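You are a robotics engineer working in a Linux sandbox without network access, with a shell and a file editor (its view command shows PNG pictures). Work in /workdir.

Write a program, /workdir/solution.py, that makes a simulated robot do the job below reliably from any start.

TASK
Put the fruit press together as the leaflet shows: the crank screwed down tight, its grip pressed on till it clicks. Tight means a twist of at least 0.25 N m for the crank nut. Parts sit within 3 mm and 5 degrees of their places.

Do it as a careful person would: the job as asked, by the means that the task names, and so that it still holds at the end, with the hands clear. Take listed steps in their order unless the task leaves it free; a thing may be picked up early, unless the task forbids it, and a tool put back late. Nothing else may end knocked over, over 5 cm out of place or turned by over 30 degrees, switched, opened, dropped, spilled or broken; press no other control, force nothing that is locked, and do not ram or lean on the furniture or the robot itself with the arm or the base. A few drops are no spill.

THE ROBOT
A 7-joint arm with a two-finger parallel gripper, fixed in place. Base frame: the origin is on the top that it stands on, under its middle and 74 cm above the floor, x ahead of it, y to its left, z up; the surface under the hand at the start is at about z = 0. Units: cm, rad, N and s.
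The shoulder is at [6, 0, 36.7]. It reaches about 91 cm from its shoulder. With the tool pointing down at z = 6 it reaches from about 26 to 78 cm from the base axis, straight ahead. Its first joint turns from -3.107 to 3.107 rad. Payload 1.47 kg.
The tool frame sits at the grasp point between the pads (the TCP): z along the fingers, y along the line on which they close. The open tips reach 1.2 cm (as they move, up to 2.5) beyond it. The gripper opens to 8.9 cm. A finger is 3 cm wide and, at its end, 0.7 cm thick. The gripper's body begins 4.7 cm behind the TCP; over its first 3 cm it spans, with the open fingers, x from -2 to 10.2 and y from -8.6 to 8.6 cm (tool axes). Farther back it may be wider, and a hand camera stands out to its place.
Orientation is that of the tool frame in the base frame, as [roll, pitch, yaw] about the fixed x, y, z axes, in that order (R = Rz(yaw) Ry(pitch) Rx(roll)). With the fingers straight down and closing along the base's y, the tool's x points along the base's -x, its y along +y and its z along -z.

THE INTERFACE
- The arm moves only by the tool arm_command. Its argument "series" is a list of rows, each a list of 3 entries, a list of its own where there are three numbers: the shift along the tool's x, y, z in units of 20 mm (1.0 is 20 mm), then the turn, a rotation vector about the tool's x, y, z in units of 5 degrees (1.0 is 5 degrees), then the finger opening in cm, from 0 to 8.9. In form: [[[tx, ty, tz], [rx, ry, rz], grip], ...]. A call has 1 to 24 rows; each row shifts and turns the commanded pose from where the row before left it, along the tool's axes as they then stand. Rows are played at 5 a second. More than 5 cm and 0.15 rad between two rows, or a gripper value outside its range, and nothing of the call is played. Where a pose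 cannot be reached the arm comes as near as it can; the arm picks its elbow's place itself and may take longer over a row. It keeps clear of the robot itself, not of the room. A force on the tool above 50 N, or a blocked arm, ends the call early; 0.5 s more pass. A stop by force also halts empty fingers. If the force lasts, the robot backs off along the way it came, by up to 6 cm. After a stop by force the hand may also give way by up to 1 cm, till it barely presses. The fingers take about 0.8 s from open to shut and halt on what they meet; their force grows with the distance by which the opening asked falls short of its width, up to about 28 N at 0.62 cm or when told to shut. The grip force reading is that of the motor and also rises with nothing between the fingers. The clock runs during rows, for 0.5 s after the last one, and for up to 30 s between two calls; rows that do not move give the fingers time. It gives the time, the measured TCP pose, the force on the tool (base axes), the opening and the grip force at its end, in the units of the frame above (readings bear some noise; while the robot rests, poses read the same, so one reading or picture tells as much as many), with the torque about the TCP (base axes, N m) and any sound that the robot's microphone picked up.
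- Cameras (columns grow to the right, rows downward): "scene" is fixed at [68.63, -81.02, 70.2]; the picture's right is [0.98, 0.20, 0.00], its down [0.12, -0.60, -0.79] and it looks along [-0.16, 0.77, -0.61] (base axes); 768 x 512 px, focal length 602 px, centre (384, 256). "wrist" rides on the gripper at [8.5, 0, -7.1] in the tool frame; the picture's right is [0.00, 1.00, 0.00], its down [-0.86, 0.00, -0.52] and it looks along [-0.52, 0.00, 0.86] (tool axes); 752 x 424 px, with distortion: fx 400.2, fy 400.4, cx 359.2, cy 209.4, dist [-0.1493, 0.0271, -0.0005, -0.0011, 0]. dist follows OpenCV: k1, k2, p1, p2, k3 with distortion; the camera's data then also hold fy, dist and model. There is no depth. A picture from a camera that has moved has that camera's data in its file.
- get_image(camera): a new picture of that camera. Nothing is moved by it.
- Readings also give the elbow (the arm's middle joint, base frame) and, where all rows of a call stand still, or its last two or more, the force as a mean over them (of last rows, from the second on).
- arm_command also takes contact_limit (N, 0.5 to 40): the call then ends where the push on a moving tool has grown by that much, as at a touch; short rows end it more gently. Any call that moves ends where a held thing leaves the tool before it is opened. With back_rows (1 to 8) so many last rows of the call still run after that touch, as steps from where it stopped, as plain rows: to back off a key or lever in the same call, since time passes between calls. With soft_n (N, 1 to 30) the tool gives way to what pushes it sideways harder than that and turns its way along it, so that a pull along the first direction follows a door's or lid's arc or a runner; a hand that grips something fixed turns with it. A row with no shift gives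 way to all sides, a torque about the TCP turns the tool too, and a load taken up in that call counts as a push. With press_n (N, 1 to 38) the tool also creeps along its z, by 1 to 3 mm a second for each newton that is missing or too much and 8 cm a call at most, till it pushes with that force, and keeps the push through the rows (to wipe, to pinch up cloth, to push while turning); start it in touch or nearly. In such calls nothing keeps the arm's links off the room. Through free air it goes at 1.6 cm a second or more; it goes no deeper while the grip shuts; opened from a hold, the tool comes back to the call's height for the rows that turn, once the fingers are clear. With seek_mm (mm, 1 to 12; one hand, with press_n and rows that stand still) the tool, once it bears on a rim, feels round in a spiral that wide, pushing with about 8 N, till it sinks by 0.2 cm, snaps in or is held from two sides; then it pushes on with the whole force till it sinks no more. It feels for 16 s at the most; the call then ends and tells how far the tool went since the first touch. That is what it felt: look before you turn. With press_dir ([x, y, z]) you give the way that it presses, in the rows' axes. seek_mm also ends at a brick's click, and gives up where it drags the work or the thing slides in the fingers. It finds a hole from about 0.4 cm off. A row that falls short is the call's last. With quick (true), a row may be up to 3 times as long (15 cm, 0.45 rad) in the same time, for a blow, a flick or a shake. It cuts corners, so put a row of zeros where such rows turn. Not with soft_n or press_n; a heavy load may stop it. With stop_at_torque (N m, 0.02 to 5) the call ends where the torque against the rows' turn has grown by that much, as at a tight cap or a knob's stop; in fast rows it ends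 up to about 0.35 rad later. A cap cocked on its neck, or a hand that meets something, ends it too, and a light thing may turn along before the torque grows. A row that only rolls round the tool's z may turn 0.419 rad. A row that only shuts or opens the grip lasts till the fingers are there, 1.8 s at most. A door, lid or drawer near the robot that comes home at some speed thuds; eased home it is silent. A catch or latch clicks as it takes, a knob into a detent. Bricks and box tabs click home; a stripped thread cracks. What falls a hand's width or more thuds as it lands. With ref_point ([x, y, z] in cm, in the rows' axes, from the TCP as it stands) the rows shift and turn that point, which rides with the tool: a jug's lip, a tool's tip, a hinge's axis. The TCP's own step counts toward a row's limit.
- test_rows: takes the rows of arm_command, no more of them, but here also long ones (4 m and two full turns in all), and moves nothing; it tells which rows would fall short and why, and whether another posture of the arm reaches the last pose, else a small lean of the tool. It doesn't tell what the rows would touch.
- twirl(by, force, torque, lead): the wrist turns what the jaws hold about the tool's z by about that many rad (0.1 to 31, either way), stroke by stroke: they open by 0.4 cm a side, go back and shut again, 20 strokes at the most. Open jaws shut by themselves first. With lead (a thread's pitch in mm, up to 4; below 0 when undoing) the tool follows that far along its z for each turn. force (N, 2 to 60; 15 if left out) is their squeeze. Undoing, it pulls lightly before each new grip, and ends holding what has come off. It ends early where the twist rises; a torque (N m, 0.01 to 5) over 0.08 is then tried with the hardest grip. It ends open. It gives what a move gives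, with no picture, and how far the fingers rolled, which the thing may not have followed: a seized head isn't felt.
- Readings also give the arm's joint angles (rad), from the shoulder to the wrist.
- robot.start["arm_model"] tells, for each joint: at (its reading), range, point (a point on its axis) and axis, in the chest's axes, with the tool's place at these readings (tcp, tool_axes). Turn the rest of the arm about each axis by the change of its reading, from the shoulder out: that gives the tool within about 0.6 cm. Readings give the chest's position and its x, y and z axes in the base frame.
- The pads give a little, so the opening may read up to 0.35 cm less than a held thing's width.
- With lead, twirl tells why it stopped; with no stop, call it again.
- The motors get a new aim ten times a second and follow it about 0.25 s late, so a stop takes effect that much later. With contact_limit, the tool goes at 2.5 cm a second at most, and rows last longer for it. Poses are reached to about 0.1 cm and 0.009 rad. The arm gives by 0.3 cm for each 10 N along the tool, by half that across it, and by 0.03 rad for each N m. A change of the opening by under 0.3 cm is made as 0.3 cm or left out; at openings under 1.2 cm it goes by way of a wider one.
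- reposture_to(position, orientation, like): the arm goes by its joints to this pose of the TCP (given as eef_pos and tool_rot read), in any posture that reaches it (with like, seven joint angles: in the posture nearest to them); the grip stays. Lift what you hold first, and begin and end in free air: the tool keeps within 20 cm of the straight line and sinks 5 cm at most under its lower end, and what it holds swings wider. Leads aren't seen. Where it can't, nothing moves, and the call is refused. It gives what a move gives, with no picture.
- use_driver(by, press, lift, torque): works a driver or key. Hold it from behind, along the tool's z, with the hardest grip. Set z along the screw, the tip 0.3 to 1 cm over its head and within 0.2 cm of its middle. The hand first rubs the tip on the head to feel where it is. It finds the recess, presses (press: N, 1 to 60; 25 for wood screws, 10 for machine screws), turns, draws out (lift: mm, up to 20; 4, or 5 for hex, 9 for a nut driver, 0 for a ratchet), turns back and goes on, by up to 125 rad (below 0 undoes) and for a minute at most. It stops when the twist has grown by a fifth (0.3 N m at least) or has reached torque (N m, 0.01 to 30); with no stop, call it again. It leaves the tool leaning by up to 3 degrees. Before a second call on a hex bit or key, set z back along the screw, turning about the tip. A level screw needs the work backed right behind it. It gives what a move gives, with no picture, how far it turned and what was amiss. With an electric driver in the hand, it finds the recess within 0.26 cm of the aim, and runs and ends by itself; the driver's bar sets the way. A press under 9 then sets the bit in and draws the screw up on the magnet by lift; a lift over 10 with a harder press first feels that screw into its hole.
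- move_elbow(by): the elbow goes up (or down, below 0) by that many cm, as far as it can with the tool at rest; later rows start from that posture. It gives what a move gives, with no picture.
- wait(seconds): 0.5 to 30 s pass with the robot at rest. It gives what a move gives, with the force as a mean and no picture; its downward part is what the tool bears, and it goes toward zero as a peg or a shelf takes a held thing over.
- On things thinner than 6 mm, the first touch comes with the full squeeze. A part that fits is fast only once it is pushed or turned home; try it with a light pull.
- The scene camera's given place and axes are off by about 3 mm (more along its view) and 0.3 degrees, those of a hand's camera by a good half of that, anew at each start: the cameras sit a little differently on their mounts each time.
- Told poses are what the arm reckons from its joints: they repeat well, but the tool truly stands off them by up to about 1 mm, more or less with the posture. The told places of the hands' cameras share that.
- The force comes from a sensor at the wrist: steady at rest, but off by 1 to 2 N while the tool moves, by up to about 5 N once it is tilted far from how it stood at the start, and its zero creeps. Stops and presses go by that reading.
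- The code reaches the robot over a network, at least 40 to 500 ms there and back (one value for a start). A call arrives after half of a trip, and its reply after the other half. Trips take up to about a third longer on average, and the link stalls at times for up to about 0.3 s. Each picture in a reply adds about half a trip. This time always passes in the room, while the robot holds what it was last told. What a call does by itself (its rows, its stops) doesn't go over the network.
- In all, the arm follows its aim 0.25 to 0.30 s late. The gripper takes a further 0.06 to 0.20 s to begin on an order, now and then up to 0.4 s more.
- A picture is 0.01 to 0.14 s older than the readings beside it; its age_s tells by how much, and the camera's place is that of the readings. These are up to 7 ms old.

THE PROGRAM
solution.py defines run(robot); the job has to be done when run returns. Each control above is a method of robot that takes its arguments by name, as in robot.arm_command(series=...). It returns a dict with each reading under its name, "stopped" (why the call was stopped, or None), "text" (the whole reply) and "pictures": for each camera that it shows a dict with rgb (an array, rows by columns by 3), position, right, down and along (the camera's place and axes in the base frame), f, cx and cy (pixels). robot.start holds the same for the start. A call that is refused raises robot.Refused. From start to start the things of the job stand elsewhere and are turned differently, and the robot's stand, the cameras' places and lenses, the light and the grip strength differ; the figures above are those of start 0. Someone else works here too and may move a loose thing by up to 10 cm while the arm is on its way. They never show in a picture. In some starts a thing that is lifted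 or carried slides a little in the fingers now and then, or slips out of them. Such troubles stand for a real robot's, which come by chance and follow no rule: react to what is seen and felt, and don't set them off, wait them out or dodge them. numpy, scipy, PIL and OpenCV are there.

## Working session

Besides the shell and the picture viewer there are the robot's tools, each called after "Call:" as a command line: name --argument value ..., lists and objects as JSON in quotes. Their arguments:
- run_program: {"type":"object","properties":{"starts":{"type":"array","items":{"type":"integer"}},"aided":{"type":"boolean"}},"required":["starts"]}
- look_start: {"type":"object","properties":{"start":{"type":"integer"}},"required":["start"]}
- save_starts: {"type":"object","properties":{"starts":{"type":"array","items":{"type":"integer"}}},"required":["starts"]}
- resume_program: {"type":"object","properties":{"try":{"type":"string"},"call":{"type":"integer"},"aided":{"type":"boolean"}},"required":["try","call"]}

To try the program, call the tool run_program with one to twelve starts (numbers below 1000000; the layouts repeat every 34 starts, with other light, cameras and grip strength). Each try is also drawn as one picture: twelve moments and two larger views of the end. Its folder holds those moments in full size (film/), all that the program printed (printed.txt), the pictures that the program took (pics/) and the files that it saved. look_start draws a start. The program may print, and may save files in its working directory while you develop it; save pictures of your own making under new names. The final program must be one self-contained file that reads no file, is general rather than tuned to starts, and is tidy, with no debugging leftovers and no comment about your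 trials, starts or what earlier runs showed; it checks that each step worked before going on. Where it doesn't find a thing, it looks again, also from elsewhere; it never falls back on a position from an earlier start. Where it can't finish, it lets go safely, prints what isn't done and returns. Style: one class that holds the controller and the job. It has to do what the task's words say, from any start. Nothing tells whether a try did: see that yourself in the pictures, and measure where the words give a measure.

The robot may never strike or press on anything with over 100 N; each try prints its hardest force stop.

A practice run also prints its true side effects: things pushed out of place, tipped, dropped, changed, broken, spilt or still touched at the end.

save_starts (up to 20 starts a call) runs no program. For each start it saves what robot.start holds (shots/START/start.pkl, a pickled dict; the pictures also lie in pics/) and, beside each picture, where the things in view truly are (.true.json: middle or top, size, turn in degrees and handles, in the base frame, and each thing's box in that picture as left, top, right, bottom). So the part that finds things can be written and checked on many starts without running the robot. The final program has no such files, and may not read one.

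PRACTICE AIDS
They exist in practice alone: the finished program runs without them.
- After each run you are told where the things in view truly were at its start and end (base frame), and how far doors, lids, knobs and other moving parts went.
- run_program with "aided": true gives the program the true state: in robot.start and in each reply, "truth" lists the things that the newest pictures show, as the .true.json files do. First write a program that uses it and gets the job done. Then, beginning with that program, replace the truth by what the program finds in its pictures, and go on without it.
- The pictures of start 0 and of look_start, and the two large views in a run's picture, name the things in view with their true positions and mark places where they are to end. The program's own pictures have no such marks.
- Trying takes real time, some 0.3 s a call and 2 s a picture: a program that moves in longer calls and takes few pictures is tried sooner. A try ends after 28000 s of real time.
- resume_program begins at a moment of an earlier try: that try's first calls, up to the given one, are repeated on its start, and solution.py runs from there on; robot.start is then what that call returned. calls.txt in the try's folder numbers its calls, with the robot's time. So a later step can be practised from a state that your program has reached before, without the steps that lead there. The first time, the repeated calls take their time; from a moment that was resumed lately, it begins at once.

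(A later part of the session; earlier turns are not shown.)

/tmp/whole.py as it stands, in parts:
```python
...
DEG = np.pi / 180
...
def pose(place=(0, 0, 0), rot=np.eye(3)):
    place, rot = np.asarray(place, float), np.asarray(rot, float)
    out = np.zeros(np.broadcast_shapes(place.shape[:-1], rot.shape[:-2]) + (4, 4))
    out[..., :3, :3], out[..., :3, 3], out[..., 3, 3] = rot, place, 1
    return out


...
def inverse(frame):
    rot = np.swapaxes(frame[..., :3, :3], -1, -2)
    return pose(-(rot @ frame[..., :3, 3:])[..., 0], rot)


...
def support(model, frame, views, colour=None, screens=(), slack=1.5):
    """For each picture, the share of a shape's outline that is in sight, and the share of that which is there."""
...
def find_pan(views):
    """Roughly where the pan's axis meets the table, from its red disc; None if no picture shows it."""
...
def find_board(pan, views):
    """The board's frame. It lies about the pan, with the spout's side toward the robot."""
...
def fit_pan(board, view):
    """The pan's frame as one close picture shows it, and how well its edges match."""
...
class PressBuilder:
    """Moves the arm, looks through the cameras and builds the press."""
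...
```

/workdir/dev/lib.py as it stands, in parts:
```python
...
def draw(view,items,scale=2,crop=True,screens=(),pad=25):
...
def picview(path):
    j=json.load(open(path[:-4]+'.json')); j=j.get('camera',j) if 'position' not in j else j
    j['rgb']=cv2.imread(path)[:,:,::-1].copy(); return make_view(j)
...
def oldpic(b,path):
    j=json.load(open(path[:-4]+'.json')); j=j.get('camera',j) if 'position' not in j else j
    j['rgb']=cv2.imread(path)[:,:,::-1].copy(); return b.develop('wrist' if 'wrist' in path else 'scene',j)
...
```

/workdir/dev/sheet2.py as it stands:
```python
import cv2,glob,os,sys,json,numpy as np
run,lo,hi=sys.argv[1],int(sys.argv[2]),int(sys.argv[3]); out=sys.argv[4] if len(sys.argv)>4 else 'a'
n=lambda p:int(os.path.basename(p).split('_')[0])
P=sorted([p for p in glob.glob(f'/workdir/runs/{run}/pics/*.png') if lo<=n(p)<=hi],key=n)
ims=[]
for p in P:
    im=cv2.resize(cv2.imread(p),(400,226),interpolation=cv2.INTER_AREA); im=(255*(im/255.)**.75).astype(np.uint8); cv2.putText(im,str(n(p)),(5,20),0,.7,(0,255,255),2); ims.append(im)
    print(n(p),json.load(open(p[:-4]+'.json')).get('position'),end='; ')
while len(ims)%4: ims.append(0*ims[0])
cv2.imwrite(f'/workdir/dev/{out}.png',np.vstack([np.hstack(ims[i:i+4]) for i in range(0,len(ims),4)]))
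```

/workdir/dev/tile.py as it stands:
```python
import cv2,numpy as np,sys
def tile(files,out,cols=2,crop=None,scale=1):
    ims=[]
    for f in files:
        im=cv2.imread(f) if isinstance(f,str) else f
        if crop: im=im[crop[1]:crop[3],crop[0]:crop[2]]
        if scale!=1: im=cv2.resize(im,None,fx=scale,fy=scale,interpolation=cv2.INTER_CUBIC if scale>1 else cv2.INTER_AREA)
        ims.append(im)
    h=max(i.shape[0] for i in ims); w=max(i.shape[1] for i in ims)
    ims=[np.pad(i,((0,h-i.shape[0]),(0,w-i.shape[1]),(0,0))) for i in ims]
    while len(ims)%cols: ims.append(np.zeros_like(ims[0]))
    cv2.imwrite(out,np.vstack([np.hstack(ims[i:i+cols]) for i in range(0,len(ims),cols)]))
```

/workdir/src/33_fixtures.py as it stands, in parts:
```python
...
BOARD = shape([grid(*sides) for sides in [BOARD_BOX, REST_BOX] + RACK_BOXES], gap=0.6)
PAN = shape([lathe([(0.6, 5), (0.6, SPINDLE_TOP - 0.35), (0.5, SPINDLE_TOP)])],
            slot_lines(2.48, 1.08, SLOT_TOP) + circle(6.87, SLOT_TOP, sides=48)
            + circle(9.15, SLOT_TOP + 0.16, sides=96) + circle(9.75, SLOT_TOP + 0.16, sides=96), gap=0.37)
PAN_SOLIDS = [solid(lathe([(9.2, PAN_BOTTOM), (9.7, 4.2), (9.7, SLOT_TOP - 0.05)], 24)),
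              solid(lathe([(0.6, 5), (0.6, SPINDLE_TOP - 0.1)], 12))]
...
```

View /workdir/runs/045_start189/film.png

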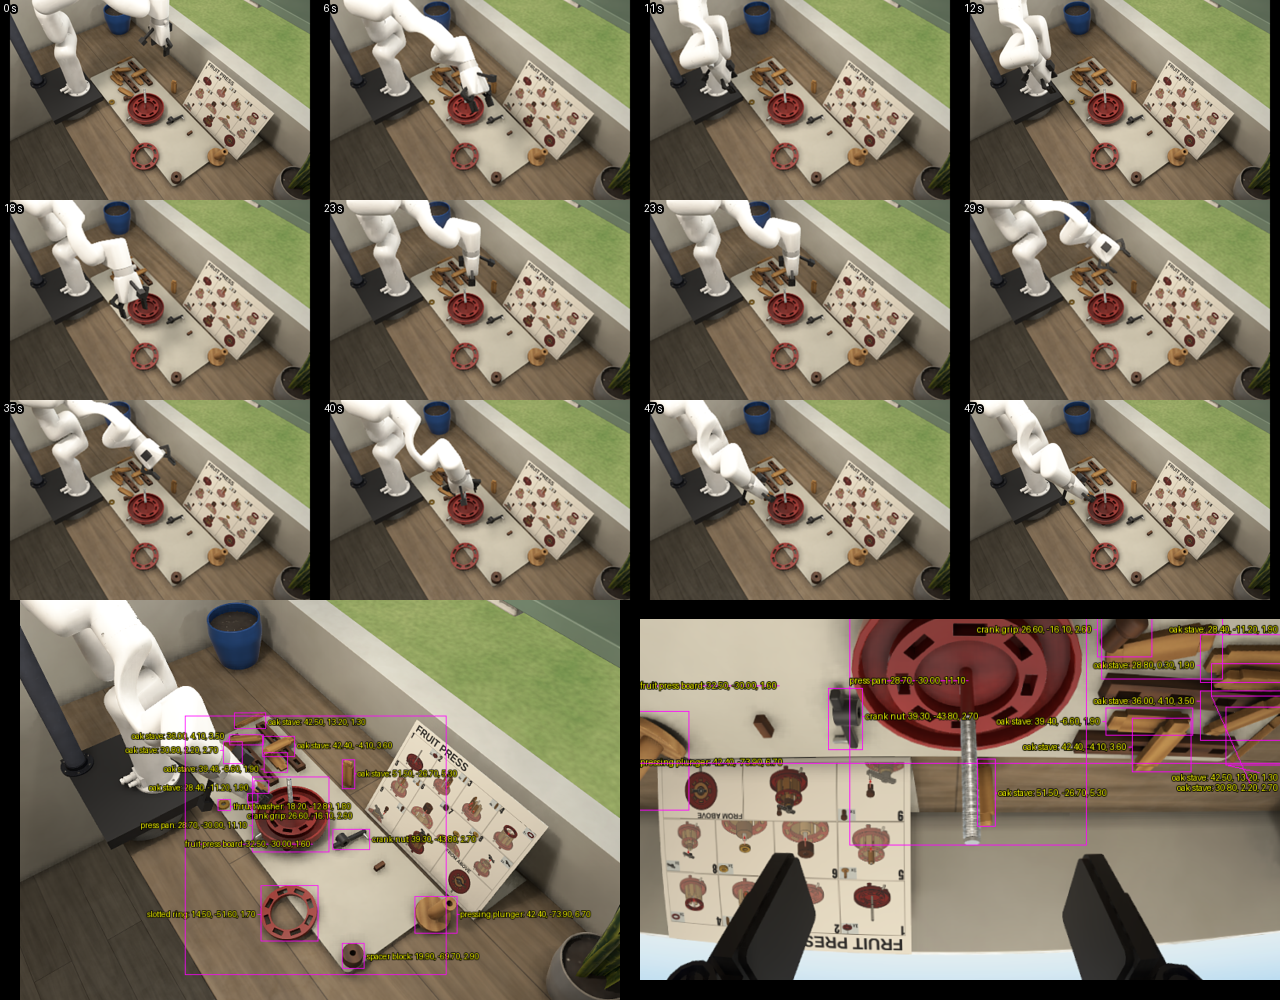

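```bash
cd /workdir && cat dev/lib.py; cat runs/045_start189/pics/016_wrist.json; python3 dev/sheet2.py 045_start189 0 100; sed -n 1,202p src/40_vision.py
```

```text
import glob,os,pickle,sys,time,json
sys.path.insert(0,'/workdir/dev')
from tile import tile
_src=''.join(open(_f).read() for _f in sorted(glob.glob('/workdir/src/[0-9]*.py'))); open('/tmp/whole.py','w').write(_src)
exec(compile(_src,'/tmp/whole.py','exec'),globals())
np.set_printoptions(precision=3,suppress=True,linewidth=170)
def oldview(path):
    g,p,r=pickle.load(open(path+'.pkl','rb')); v=make_view(list(g['pictures'].values())[0])
    v.tool=pose(p,Rotation.from_euler('xyz',r).as_matrix()); return v
def draw(view,items,scale=2,crop=True,screens=(),pad=25):
    im=cv2.resize(view.rgb[:,:,::-1],None,fx=scale,fy=scale,interpolation=cv2.INTER_CUBIC); im=(255*(im/255.)**.75).astype(np.uint8); allp=[]
    for m,T in items:
        e=visible_edges(m,T,view,screens); allp.append(e.pixels)
        for p,c in zip((e.pixels+.5)*scale-.5,e.contour): cv2.circle(im,(int(p[0]*16),int(p[1]*16)),12,(0,255,0) if c else (255,255,0),-1,cv2.LINE_AA,4)
    allp=np.concatenate(allp) if allp else []
    if crop and len(allp):
        lo=np.maximum((allp.min(0)-pad)*scale,0).astype(int); hi=((allp.max(0)+pad)*scale).astype(int); im=im[lo[1]:hi[1],lo[0]:hi[0]]
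    return im
def picview(path):
    j=json.load(open(path[:-4]+'.json')); j=j.get('camera',j) if 'position' not in j else j
    j['rgb']=cv2.imread(path)[:,:,::-1].copy(); return make_view(j)
def load_survey(path):
    d=pickle.load(open(path,'rb'))
    for v in d['views']:
        v.rgb=cv2.imdecode(v.rgb,1); v.light=cv2.GaussianBlur(v.rgb.astype(np.float32)/255,(0,0),.7); v.maps={}; v.grain=np.median(norm((v.light[::4,2:]-v.light[::4,:-2])@TONES))/2
    return d
NAMES={'oak stave':'stave','slotted ring':'ring','pressing plunger':'plunger','spacer block':'spacer','thrust washer':'washer','crank nut':'nut','crank grip':'grip'}
def truth_of(s):
    T=json.load(open(f'/workdir/shots/{s%34}/pics/000_scene.true.json'))['things']; W=json.load(open(f'/workdir/shots/{s%34}/pics/000_wrist.true.json'))['things']
    T+=[w for w in W if not any(t['centre']==w['centre'] for t in T)]
    return [Record(kind=NAMES[t['name']],centre=np.array(t['centre']),yaw=t['yaw'],tilt=t['tilt']) for t in T if t['name'] in NAMES]
def room_of(D):
    r=TABLE+STAND+placed(BOARD_BULK+PAN_BULK+SURROUNDINGS,D['board'])
    return r+(placed(LEAFLET_BULK,D['leaflet']) if D['leaflet'] is not None else [])
def offline(path):
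    b=PressBuilder.__new__(PressBuilder); b.__dict__.update(pickle.load(open(path,'rb')))
    for t in b.loose+b.built: t.sure=getattr(t,'sure',True)
    b.slides=getattr(b,"slides",0); b.vain_searches=0; b.refused=getattr(b,'refused',[])
    if b.board is not None: b.furnish()
    return b
def oldpic(b,path):
    j=json.load(open(path[:-4]+'.json')); j=j.get('camera',j) if 'position' not in j else j
    j['rgb']=cv2.imread(path)[:,:,::-1].copy(); return b.develop('wrist' if 'wrist' in path else 'scene',j)
def pic_of(run,call):
    calls=[int(l.split()[0]) for l in open(f'/workdir/runs/{run}/calls.txt') if 'get_image' in l]
    pics=sorted(glob.glob(f'/workdir/runs/{run}/pics/*.png'),key=lambda p:int(os.path.basename(p).split('_')[0]))
    k=max(i for i,c in enumerate(calls) if c<=call)
    return pics[len(pics)-len(calls)+k]
def views_in(b,run,last,n):
    P=sorted(glob.glob(f'/workdir/runs/{run}/pics/*.png'),key=lambda p:int(os.path.basename(p).split('_')[0]))
    P=[p for p in P if not os.path.basename(p).startswith('000_')]
    return [oldpic(b,p) for p in P[last-n:last]]
def onb(b,t): return '%s%s t%.0f q%.2f'%(t.kind,apply(inverse(b.board),middle(t)[None])[0].round(1),angle_between(t.frame[:3,2],Z)/DEG,t.quality)
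{"position": [15.54, -40.68, 34.8], "right": [-0.4972, 0.8676, 0.0004], "down": [0.6967, 0.3991, 0.5961], "along": [0.5171, 0.2966, -0.8029], "f": 400.2, "cx": 359.2, "cy": 209.4, "fy": 400.4, "dist": [-0.1493, 0.0271, -0.0005, -0.0011, 0], "model": "radial", "age_s": 0.029}0 [-14.95, -107.22, 121.63]; 0 [33.96, -26.22, 45.21]; 9 [-0.04, -14.98, 33.95]; 10 [-14.95, -107.22, 121.63]; 16 [15.54, -40.68, 34.8]; 21 [45.98, -23.19, 34.83]; 27 [19.71, -12.84, 20.56]; 33 [39.52, -47.23, 34.83]; 38 [8.66, -31.94, 20.55]; # ------------------------------------------------------------------------------------------------ pictures

TONES = np.array([[1 / 3, 1.4, 0], [1 / 3, -1.4, 1.4], [1 / 3, 0, -1.4]], np.float32)


def project(view, points):
    """Pixels and depths of points in a picture."""
    local = (points - view.frame[:3, 3]) @ view.frame[:3, :3]
    depth = local[..., 2]
    near = np.maximum(depth, 0.5)
    x, y = np.clip(local[..., 0] / near, -3, 3), np.clip(local[..., 1] / near, -3, 3)
    k1, k2, p1, p2, k3 = view.dist
    r2 = x * x + y * y
    radial = 1 + r2 * (k1 + r2 * (k2 + r2 * k3))
    u = x * radial + 2 * p1 * x * y + p2 * (r2 + 2 * x * x)
    v = y * radial + p1 * (r2 + 2 * y * y) + 2 * p2 * x * y
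    return np.stack([u * view.focal[0] + view.centre[0], v * view.focal[1] + view.centre[1]], -1), depth


def in_picture(view, pixels, depth, border=3):
    height, width = view.rgb.shape[:2]
    u, v = pixels[..., 0], pixels[..., 1]
    return (depth > 1) & (u > border) & (v > border) & (u < width - 1 - border) & (v < height - 1 - border)


def sample(image, pixels):
    """Bilinear values of an image at an array of pixels of any shape."""
    flat = pixels.reshape(-1, 2).astype(np.float32)
    count = len(flat)
    flat = np.concatenate([flat, np.zeros((-count % 1024 or 1024, 2), np.float32)]).reshape(-1, 1024, 2)
    values = cv2.remap(image, flat, None, cv2.INTER_LINEAR, borderMode=cv2.BORDER_REPLICATE)
    return values.reshape((-1,) + image.shape[2:])[:count].reshape(pixels.shape[:-1] + image.shape[2:])


def make_view(picture):
    """A picture with its camera. White is the colour of the board, screens are solids that hide things."""
    rot = Rotation.from_matrix(np.array([picture["right"], picture["down"], picture["along"]]).T).as_matrix()
    rgb = np.asarray(picture["rgb"])
    light = cv2.GaussianBlur(rgb.astype(np.float32) / 255, (0, 0), 0.7)
    bright = light[light.min(2) > np.percentile(light.min(2), 80)]
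    grain = np.median(norm((light[::4, 2:] - light[::4, :-2]) @ TONES)) / 2
    return Record(rgb=rgb, light=light, grain=grain, frame=pose(picture["position"], rot), white=np.median(bright, 0),
                  focal=np.array([picture["f"], picture.get("fy", picture["f"])]),
                  centre=np.array([picture["cx"], picture["cy"]]) - 0.5,
                  dist=np.asarray(picture.get("dist", np.zeros(5)), float), maps={}, screens=[])


def colour_mask(view, colour):
    """For each pixel, from 0 to 1, how well it matches a material. Brass may glare white."""
    if colour not in view.maps:
        logs = np.log(cv2.GaussianBlur(view.light, (0, 0), 0.8) / view.white + np.float32(0.015))
        red, yellow, level = logs[..., 0] - logs[..., 1], logs[..., 1] - logs[..., 2], logs.max(2)
        terms = {"red": lambda: [ramp(red, 0.2, 0.32), ramp(red - 2 * yellow, 0.1, 0.3)],
                 "oak": lambda: [ramp(yellow, 0.2, 0.27), ramp(red - 0.4 * yellow, -0.03, 0.03),
                                 ramp(red - yellow, 0.1, 0.02)],
                 "brass": lambda: [ramp(yellow, 0.2, 0.32), ramp(red - 0.45 * yellow, 0.03, -0.03)],
                 "brown": lambda: [ramp(red, 0.14, 0.2), ramp(red - yellow, 0, 0.05),
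                                   ramp(red - 2.5 * yellow, 0.22, 0.1),
                                   ramp(level, -0.2, -0.35)],
                 "iron": lambda: [ramp(level, -0.5, -0.75), ramp(red + yellow, 0.16, 0.08)]}
        glare = 0.5 * ramp(view.light[..., :2].min(2), 0.93, 0.97) * (colour == "brass")
        view.maps[colour] = np.maximum(np.minimum.reduce(terms[colour]()), glare).astype(np.float32)
    return view.maps[colour]


def look_up(view, image, points, outside=np.nan):
    """The values of an image where points of the room show in it."""
    pixels, depth = project(view, points)
    return np.where(in_picture(view, pixels, depth), sample(image, pixels), outside)


def hidden(points, eye, solids, frame):
    """Which points the solids, standing at frame, hide from the eye."""
    back = inverse(frame)
    points, eye = apply(back, points), apply(back, eye[None])[0]
    rays = eye - points
    reach = norm(rays)
    rays = rays / reach[:, None]
    out = np.zeros(len(points), bool)
    for body in solids:
        offset = body.centre - points
        along = np.clip((offset * rays).sum(1), 0, reach)
        near = np.flatnonzero(~out & (norm(offset - rays * along[:, None]) < body.radius))
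        if len(near):
            gaps = points[near] @ body.planes[:, :3].T + body.planes[:, 3] + 0.015
            rates = rays[near] @ body.planes[:, :3].T
            meets = -gaps / np.where(np.abs(rates) < 1e-9, 1e-9, rates)
            enter = np.where(rates <= -1e-9, meets, 0).max(1)
            leave = np.where(rates > -1e-9, meets, np.inf).min(1)
            out[near] = np.maximum(enter, 0) < np.minimum(leave, reach[near])
    return out


def visible_edges(model, frame, view, screens=()):
    """The edge points of a shape that a picture should show, with their pixels and normals."""
    eye = view.frame[:3, 3]
    sight = unit(apply(inverse(frame), eye[None]) - model.points)
    f1, f2 = (sight * model.n1).sum(1), (sight * model.n2).sum(1)
    contour = (f1 > 0) != (f2 > 0)
    index = np.flatnonzero(contour | (model.crease & (np.minimum(f1, f2) > 0.2)))
    points = apply(frame, model.points[index])
    pixels, depth = project(view, points)
    shown = ~hidden(points, eye, model.solids, frame)
    whole = model.length[index][shown].sum()
    shown &= in_picture(view, pixels, depth)
    for solids, place in list(view.screens) + list(screens):
        if shown.any():
            shown[shown] = ~hidden(points[shown], eye, solids, place)
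    index, points, pixels, depth = index[shown], points[shown], pixels[shown], depth[shown]
    along = project(view, points + 0.02 * model.tangents[index] @ frame[:3, :3].T)[0] - pixels
    normals = unit(along[:, ::-1] * [1, -1])
    outward = project(view, points + 0.02 * (model.n1 + model.n2)[index] @ frame[:3, :3].T)[0] - pixels
    normals *= np.where((normals * outward).sum(1) < 0, -1, 1)[:, None]
    return Record(index=index, points=points, pixels=pixels, normals=normals, contour=contour[index], depth=depth,
                  weight=np.minimum(norm(along) * 50 * model.length[index] / 4, 1.0),
                  share=model.length[index].sum() / max(whole, 1e-6))


def find_edges(view, edges, window, mask=None):
    """How far along its normal the picture's nearest clear edge lies from each point, and how clear it is."""
    steps = np.arange(-np.ceil(window) - 2, np.ceil(window) + 2.1)
    line = edges.pixels[:, None] + steps[:, None] * edges.normals[:, None]
    side = edges.normals[:, None, ::-1] * [1, -1]
    light = sum(sample(view.light, line + k * side) for k in (-1.2, 0, 1.2)) / 3
    slope = norm((light[:, 2:] - light[:, :-2]) @ TONES) / 2
    middle = slope[:, 1:-1]
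    peak = (middle >= slope[:, :-2]) & (middle > slope[:, 2:])
    contrast = (middle - view.grain) / (light[:, 2:-2].mean(2) + 0.03)
    clear = ramp(contrast, 0.006, 0.035) * peak
    merit = clear * (0.6 + 0.4 * ramp(contrast, 0, 0.15))
    if mask is not None:
        member = sample(mask, line)
        inner, outer = member[:, :-4], member[:, 4:]
        leaving = 0.3 + 0.3 * inner + 1.2 * np.maximum(inner - outer, 0) - 0.3 * np.maximum(outer - inner, 0)
        merit *= np.where(edges.contour[:, None], leaving, 0.3 + 0.7 * np.maximum(inner, outer))
    best = (merit * np.exp(-(steps[2:-2] / window) ** 2)).argmax(1)
    rows = np.arange(len(best))
    left, top, right = slope[rows, best], slope[rows, best + 1], slope[rows, best + 2]
    fine = np.clip(0.5 * (left - right) / np.minimum(left - 2 * top + right, -1e-9), -0.5, 0.5)
    return steps[2:-2][best] + fine, clear[rows, best]


def stiffness(shifts, turns, axes=np.eye(3)):
    """A prior's information matrix from its spreads (cm, rad) along and about the given axes."""
    out = np.zeros((6, 6))
    out[:3, :3] = axes @ np.diag(np.broadcast_to(shifts, 3) ** -2.0) @ axes.T
    out[3:, 3:] = axes @ np.diag(np.broadcast_to(turns, 3) ** -2.0) @ axes.T
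    return out


def about(information, lever):
    """An information matrix for a point at a lever from a frame's origin, restated for the origin."""
    carry = np.eye(6)
    carry[:3, 3:] = np.cross(np.eye(3), lever).T
    return carry.T @ information @ carry


def fit(model, frame, views, colour=None, windows=(8, 6, 4, 3, 2, 2, 1.5), prior=None, screens=()):
    """Moves a shape onto the edges in the pictures. A prior is a pose with its information matrix."""
    anchor, hold = prior or (frame, stiffness(3.0, 1.0))
    for window in windows:
        rows, offsets, weights = [np.zeros((0, 6))], [np.zeros(0)], [np.zeros(0)]
        for view in views:
            edges = visible_edges(model, frame, view, screens)
            if len(edges.index) < 4:
                continue
            offset, clear = find_edges(view, edges, window, colour and colour_mask(view, colour))
            moved = project(view, edges.points + 0.01 * np.eye(3)[:, None])[0] - edges.pixels
            gradient = (moved * edges.normals).sum(2).T * 100
            rows.append(np.hstack([gradient, np.cross(edges.points - frame[:3, 3], gradient)]))
            offsets.append(offset)
            weights.append(clear * edges.weight * np.where(edges.contour, 1, 0.6))
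        rows, offsets, weights = np.concatenate(rows), np.concatenate(offsets), np.concatenate(weights)
        step, away = np.zeros(6), difference(frame, anchor)
        damping = stiffness(0.1 * window, 0.04 * window)
        for scale in (window, 0.5 * window, 0.35 * window):
            robust = weights / (1 + ((offsets - rows @ step) / scale) ** 2) ** 2 / max(0.3 * window, 0.7) ** 2
            information = rows.T @ (rows * robust[:, None]) + hold
            step = np.linalg.solve(information + damping, rows.T @ (robust * offsets) - hold @ away)
        frame = nudged(frame, step)
    return frame


def support(model, frame, views, colour=None, screens=(), slack=1.5):
    """For each picture, the share of a shape's outline that is in sight, and the share of that which is there."""
    out = []
    for view in views:
        edges = visible_edges(model, frame, view, screens)
        if len(edges.index) < 4:
            out.append((0.0, 0.0))
            continue
        offset, clear = find_edges(view, edges, 2.0)
        found = np.minimum(2 * clear, 1) * np.clip(2 - np.abs(offset) / slack * 1.5, 0, 1)
        if colour:
            mask = colour_mask(view, colour)
            inner, outer = (sample(mask, edges.pixels + k * edges.normals) for k in (-2.5, 2.5))
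            found *= np.clip(2 * np.where(edges.contour, inner, np.maximum(inner, outer)), 0, 1)
        weight = edges.weight * np.where(edges.contour, 1, 0.2)
        out.append((edges.share, (found * weight).sum() / (weight.sum() + 1e-9)))
    return np.array(out).reshape(-1, 2)
```

View /workdir/dev/a.png

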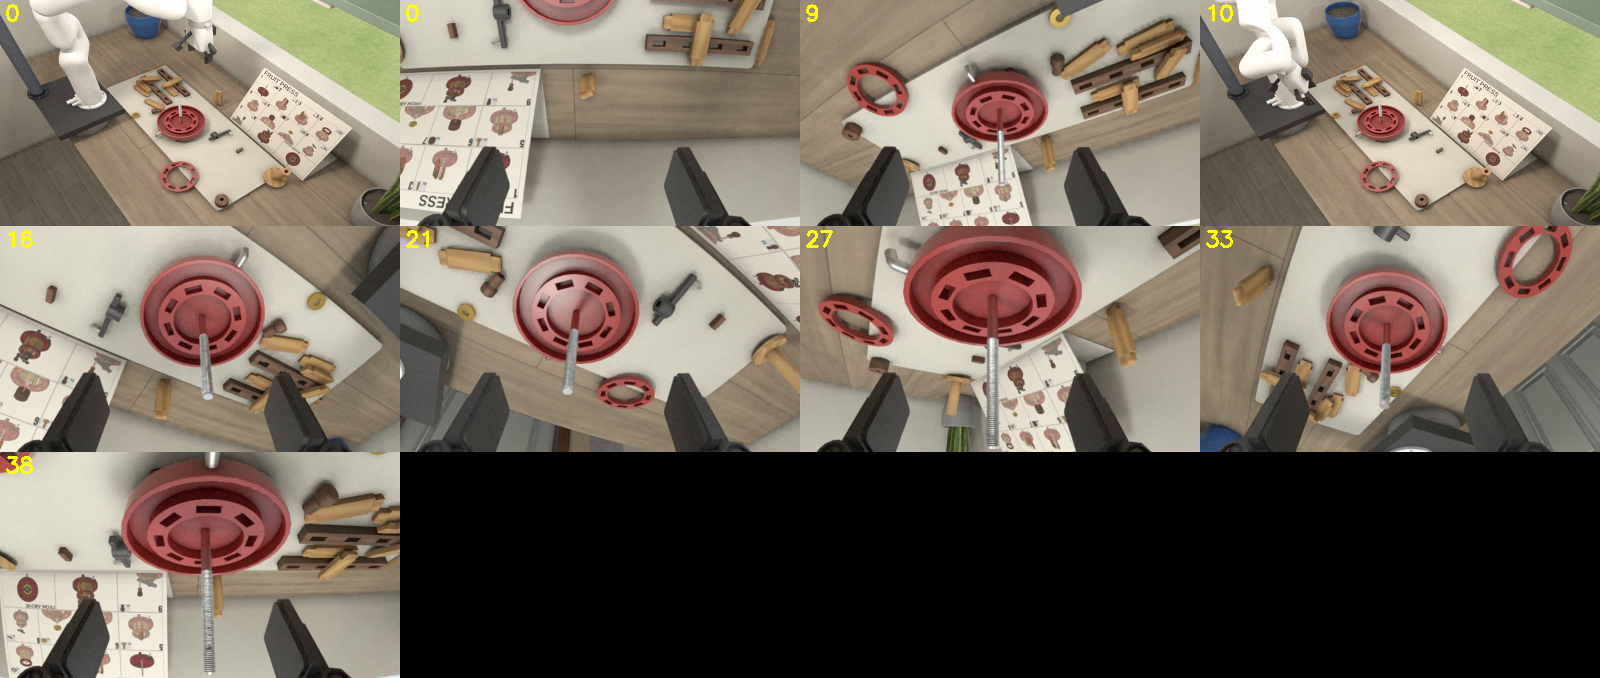

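```bash
cd /workdir && cat > dev/t34.py <<'E'
exec(open('/workdir/dev/lib.py').read())
R='/workdir/runs/045_start189/pics/'
b=PressBuilder.__new__(PressBuilder)
w=picview(R+'000_wrist.png')
b.mount=pose((8.5,0,-7.1),np.array([[0,1,0],[-.857,0,-.515],[-.515,0,.857]]).T); b.mount[:3,:3]=Rotation.from_matrix(b.mount[:3,:3]).as_matrix()
b.tool=w.frame@inverse(b.mount); b.width=8.88; b.corrections={'wrist':np.eye(4),'scene':np.eye(4)}; b.whites={}; b.board=b.pan=b.leaflet=None
V=[oldpic(b,R+n+'.png') for n in ('000_scene','000_wrist','009_wrist','010_scene')]
pan=find_pan(V[:2]); print('pan',pan,[find_pan([v]) for v in V])
board,found=find_board(pan,V); print(board[:3,3],np.arctan2(board[1,0],board[0,0])/DEG,found, support(BOARD,board,V,None,[(PAN_SOLIDS,pose(pan))],3))
b.board=b.pan=board
ims=[draw(v,[(BOARD,board),(PAN,board)],1,False) for v in V[2:]]
for n in ('016','021','027','033','038'):
    v=oldpic(b,R+n+'_wrist.png'); v.screens=[v.hand]
    f,s=fit_pan(board,v); print(n,f[:3,3],np.arctan2(f[1,0],f[0,0])/DEG,s)
    ims.append(draw(v,[(PAN,f)],1,False))
ims=[cv2.resize(i,(752,424)) for i in ims[:6]]
cv2.imwrite('/workdir/dev/a.png',np.vstack([np.hstack(ims[i:i+2]) for i in (0,2,4)]))
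E
python3 dev/t34.py
```

```text
pan [ 29.333 -32.      0.   ] [array([ 29.333, -32.   ,   0.   ]), None, array([ 29., -29.,   0.]), array([ 29.333, -32.   ,   0.   ])]
[ 30.574 -32.019  -0.166] -90.45385877489389 0.8982193750815446 [[1.    0.898]
 [0.521 0.587]
 [0.836 0.677]
 [1.    0.886]]
016 [ 30.074 -30.283   0.262] -90.15837500033798 0.9844888218705407
021 [ 29.255 -30.446  -1.041] -90.52729534993068 0.4565621549197408
027 [ 30.02  -30.266   0.003] -89.69492077970209 0.5503235541098181
033 [ 30.665 -30.206  -0.136] -91.31867550759137 0.41872681980930315
038 [ 29.863 -30.234   0.12 ] -90.10242114782825 0.86674693315004
```

View /workdir/dev/a.png

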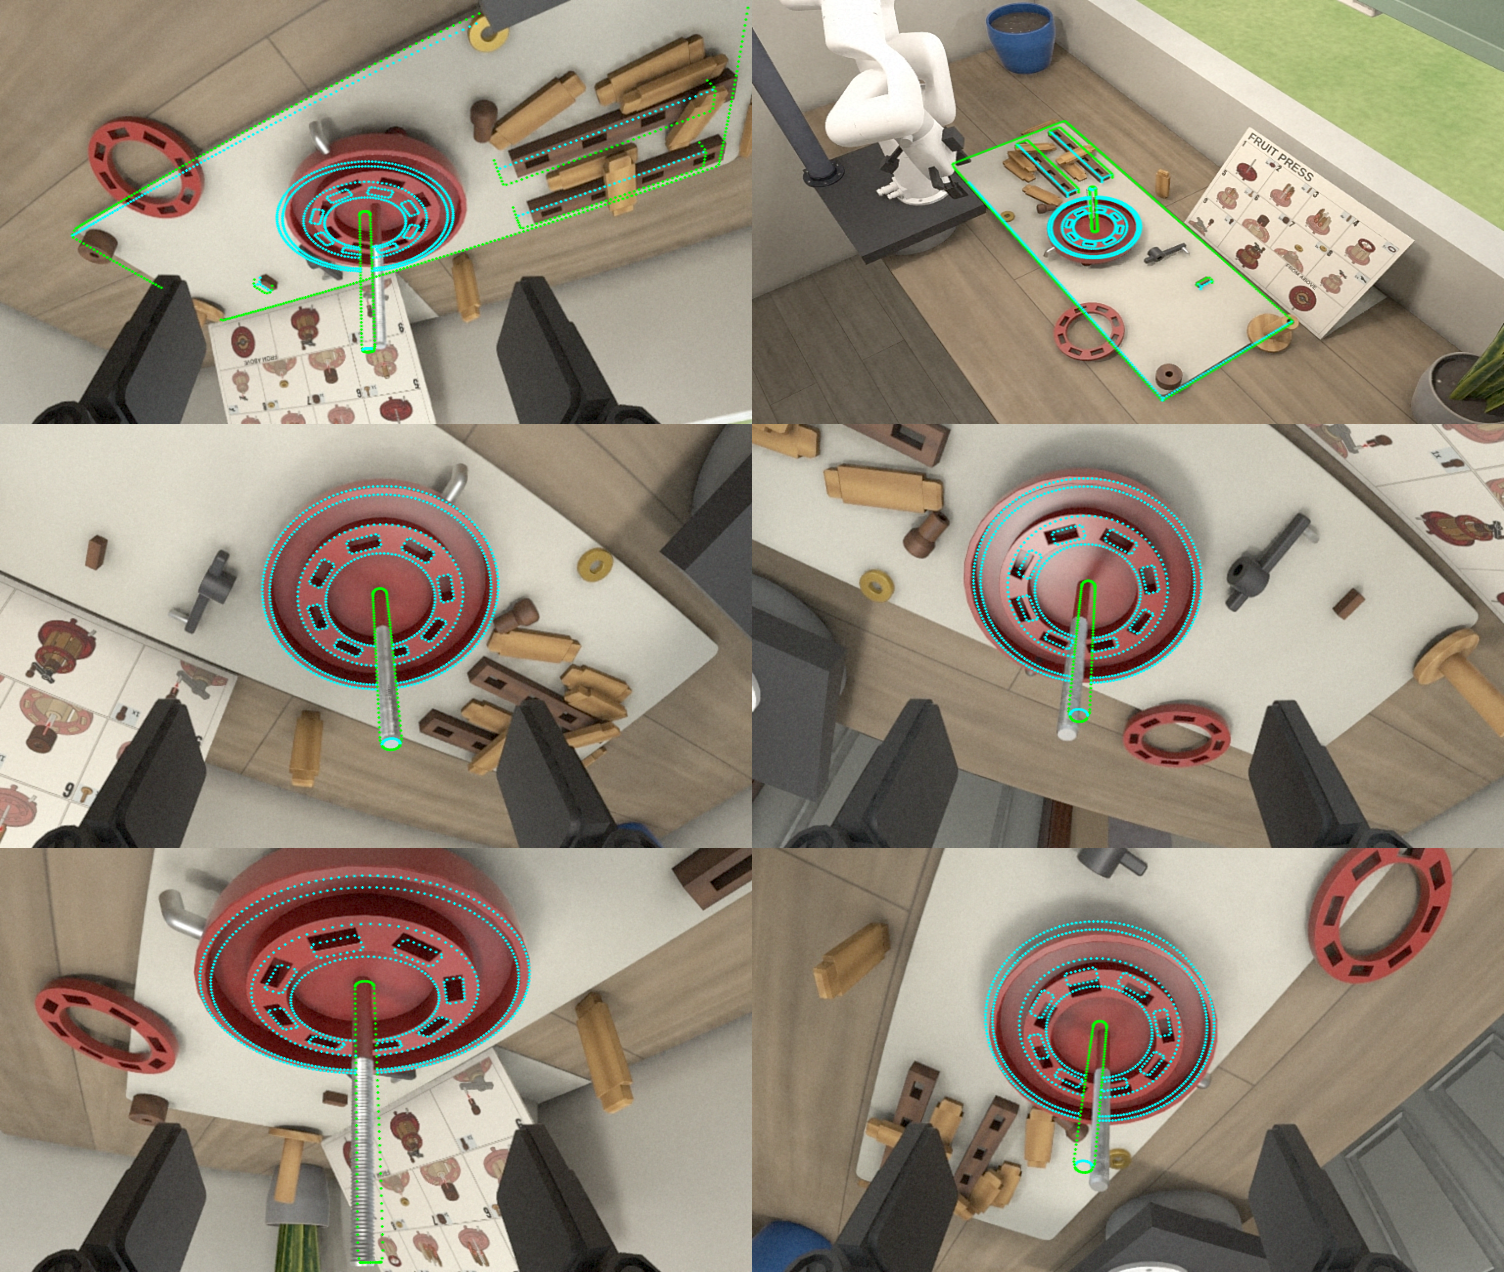

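```bash
cd /workdir && sed -n 1,45p src/42_search.py; grep -n '"scene"' src/*.py; ls runs | sed 's/_start.*//' | uniq -c | tail -22; sed -n 1,12p src/60_motion.py
```

```text
# ------------------------------------------------------------------------------------------------ searching

CELL = 0.4
SURE = 0.78


def edge_map(view, colour):
    """For each of eight directions, how many quarter pixels it is to an edge of that direction next to the colour."""
    key = ("edges", colour)
    if key not in view.maps:
        light = cv2.GaussianBlur(view.light, (0, 0), 0.8)
        tones = (light @ TONES) / (light.mean(2, keepdims=True) + np.float32(0.15))
        tones[..., 0] = np.log(light.mean(2) + 0.15)
        slopes = np.stack([cv2.Sobel(tones, cv2.CV_32F, *order) / 8 for order in ((1, 0), (0, 1))])
        slopes = np.take_along_axis(slopes, (slopes ** 2).sum(0).argmax(2)[None, ..., None], 3)[..., 0]
        edges = cv2.Canny(*(slopes * 5000).astype(np.int16), 40, 80, L2gradient=True) > 0
        if colour:
            edges &= cv2.dilate(colour_mask(view, colour), np.ones((7, 7))) > 0.5
        sector = np.arctan2(slopes[0], -slopes[1]) * 8 / np.pi
        gaps = (cv2.distanceTransform(np.uint8(~edges | (np.abs((sector - k + 4) % 8 - 4) > 0.9)), cv2.DIST_L2, 3)
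                for k in range(8))
        view.maps[key] = np.stack([np.uint8(4 * np.minimum(gap, 63)) for gap in gaps])
    return view.maps[key]


def edge_merit(model, frames, views, colour, tolerance):
    """For each of many frames, the share of a shape's edges that the pictures show within a tolerance."""
    if len(frames) > 2000:
        return np.concatenate([edge_merit(model, half, views, colour, tolerance) for half in np.array_split(frames, 2)])
    index = spread_out(model.points, 72)
    frames, local = frames.astype(np.float32), model.points[index].astype(np.float32)
    ends = apply(frames, np.vstack([local, local + 0.1 * model.tangents[index]]).astype(np.float32))
    total, whole = 0, 0.3 * len(index) / 4
    for view in views:
        sight = unit(apply(inverse(frames), view.frame[None, :3, 3]) - local)
        f1, f2 = np.einsum("npk,pk->np", sight, model.n1[index]), np.einsum("npk,pk->np", sight, model.n2[index])
        weight = np.where((f1 * f2 < 0) | (~model.crease[index] & (np.abs(f1 + f2) < 0.4)), 1,
                          0.4 * (model.crease[index] & (np.minimum(f1, f2) > 0.2)))
        pixels, depth = project(view, ends)
        (pixels, ahead), depth = np.split(pixels, 2, 1), depth[:, :len(index)]
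        along = ahead - pixels
        weight = weight * in_picture(view, pixels, depth)
        u, v = (np.clip(np.rint(pixels[..., k]), 0, view.rgb.shape[1 - k] - 1).astype(int) for k in (0, 1))
        sector = np.rint(np.arctan2(along[..., 1], along[..., 0]) * 8 / np.pi).astype(int) % 8
        gaps = edge_map(view, colour)[sector, v, u] / 4 / (1 + tolerance * view.focal[0] / np.maximum(depth, 1))
src/60_motion.py:23:        self.corrections = {"wrist": np.eye(4), "scene": np.eye(4)}
src/62_looking.py:76:                views = [self.snap("scene"), self.snap()]
src/62_looking.py:81:            views += self.look(pan, 48, 1, views) + [self.snap("scene")]
      1 024
      1 025
      1 026
      1 027
      6 028
      6 029
     12 030
      1 031
      1 032
      1 033
      1 034
      1 035
      1 036
      8 037
      8 038
      8 039
      8 040
      8 041
      1 042
      4 043
      1 044
      6 045
# ------------------------------------------------------------------------------------------------ the job

ABOVE_PARTS = [block((-200, 200), (-200, 200), (-50, 13))]
ABOVE_ALL = [block((-200, 200), (-200, 200), (-50, 24))]
AIR = 2.5
ARM_MARGIN = 1.0
STAND_OFF, HOVER = 5.0, 1.5
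STARTING_TURN = 0.5
CRANK_OPENING, CRANK_PLAY = 3.6, 0.58
TIGHT = 0.5
DABS = np.vstack([0 * Z, 0.14 * heading(np.arange(6) * np.pi / 3), 0.27 * heading(np.arange(12) * np.pi / 6)])
```

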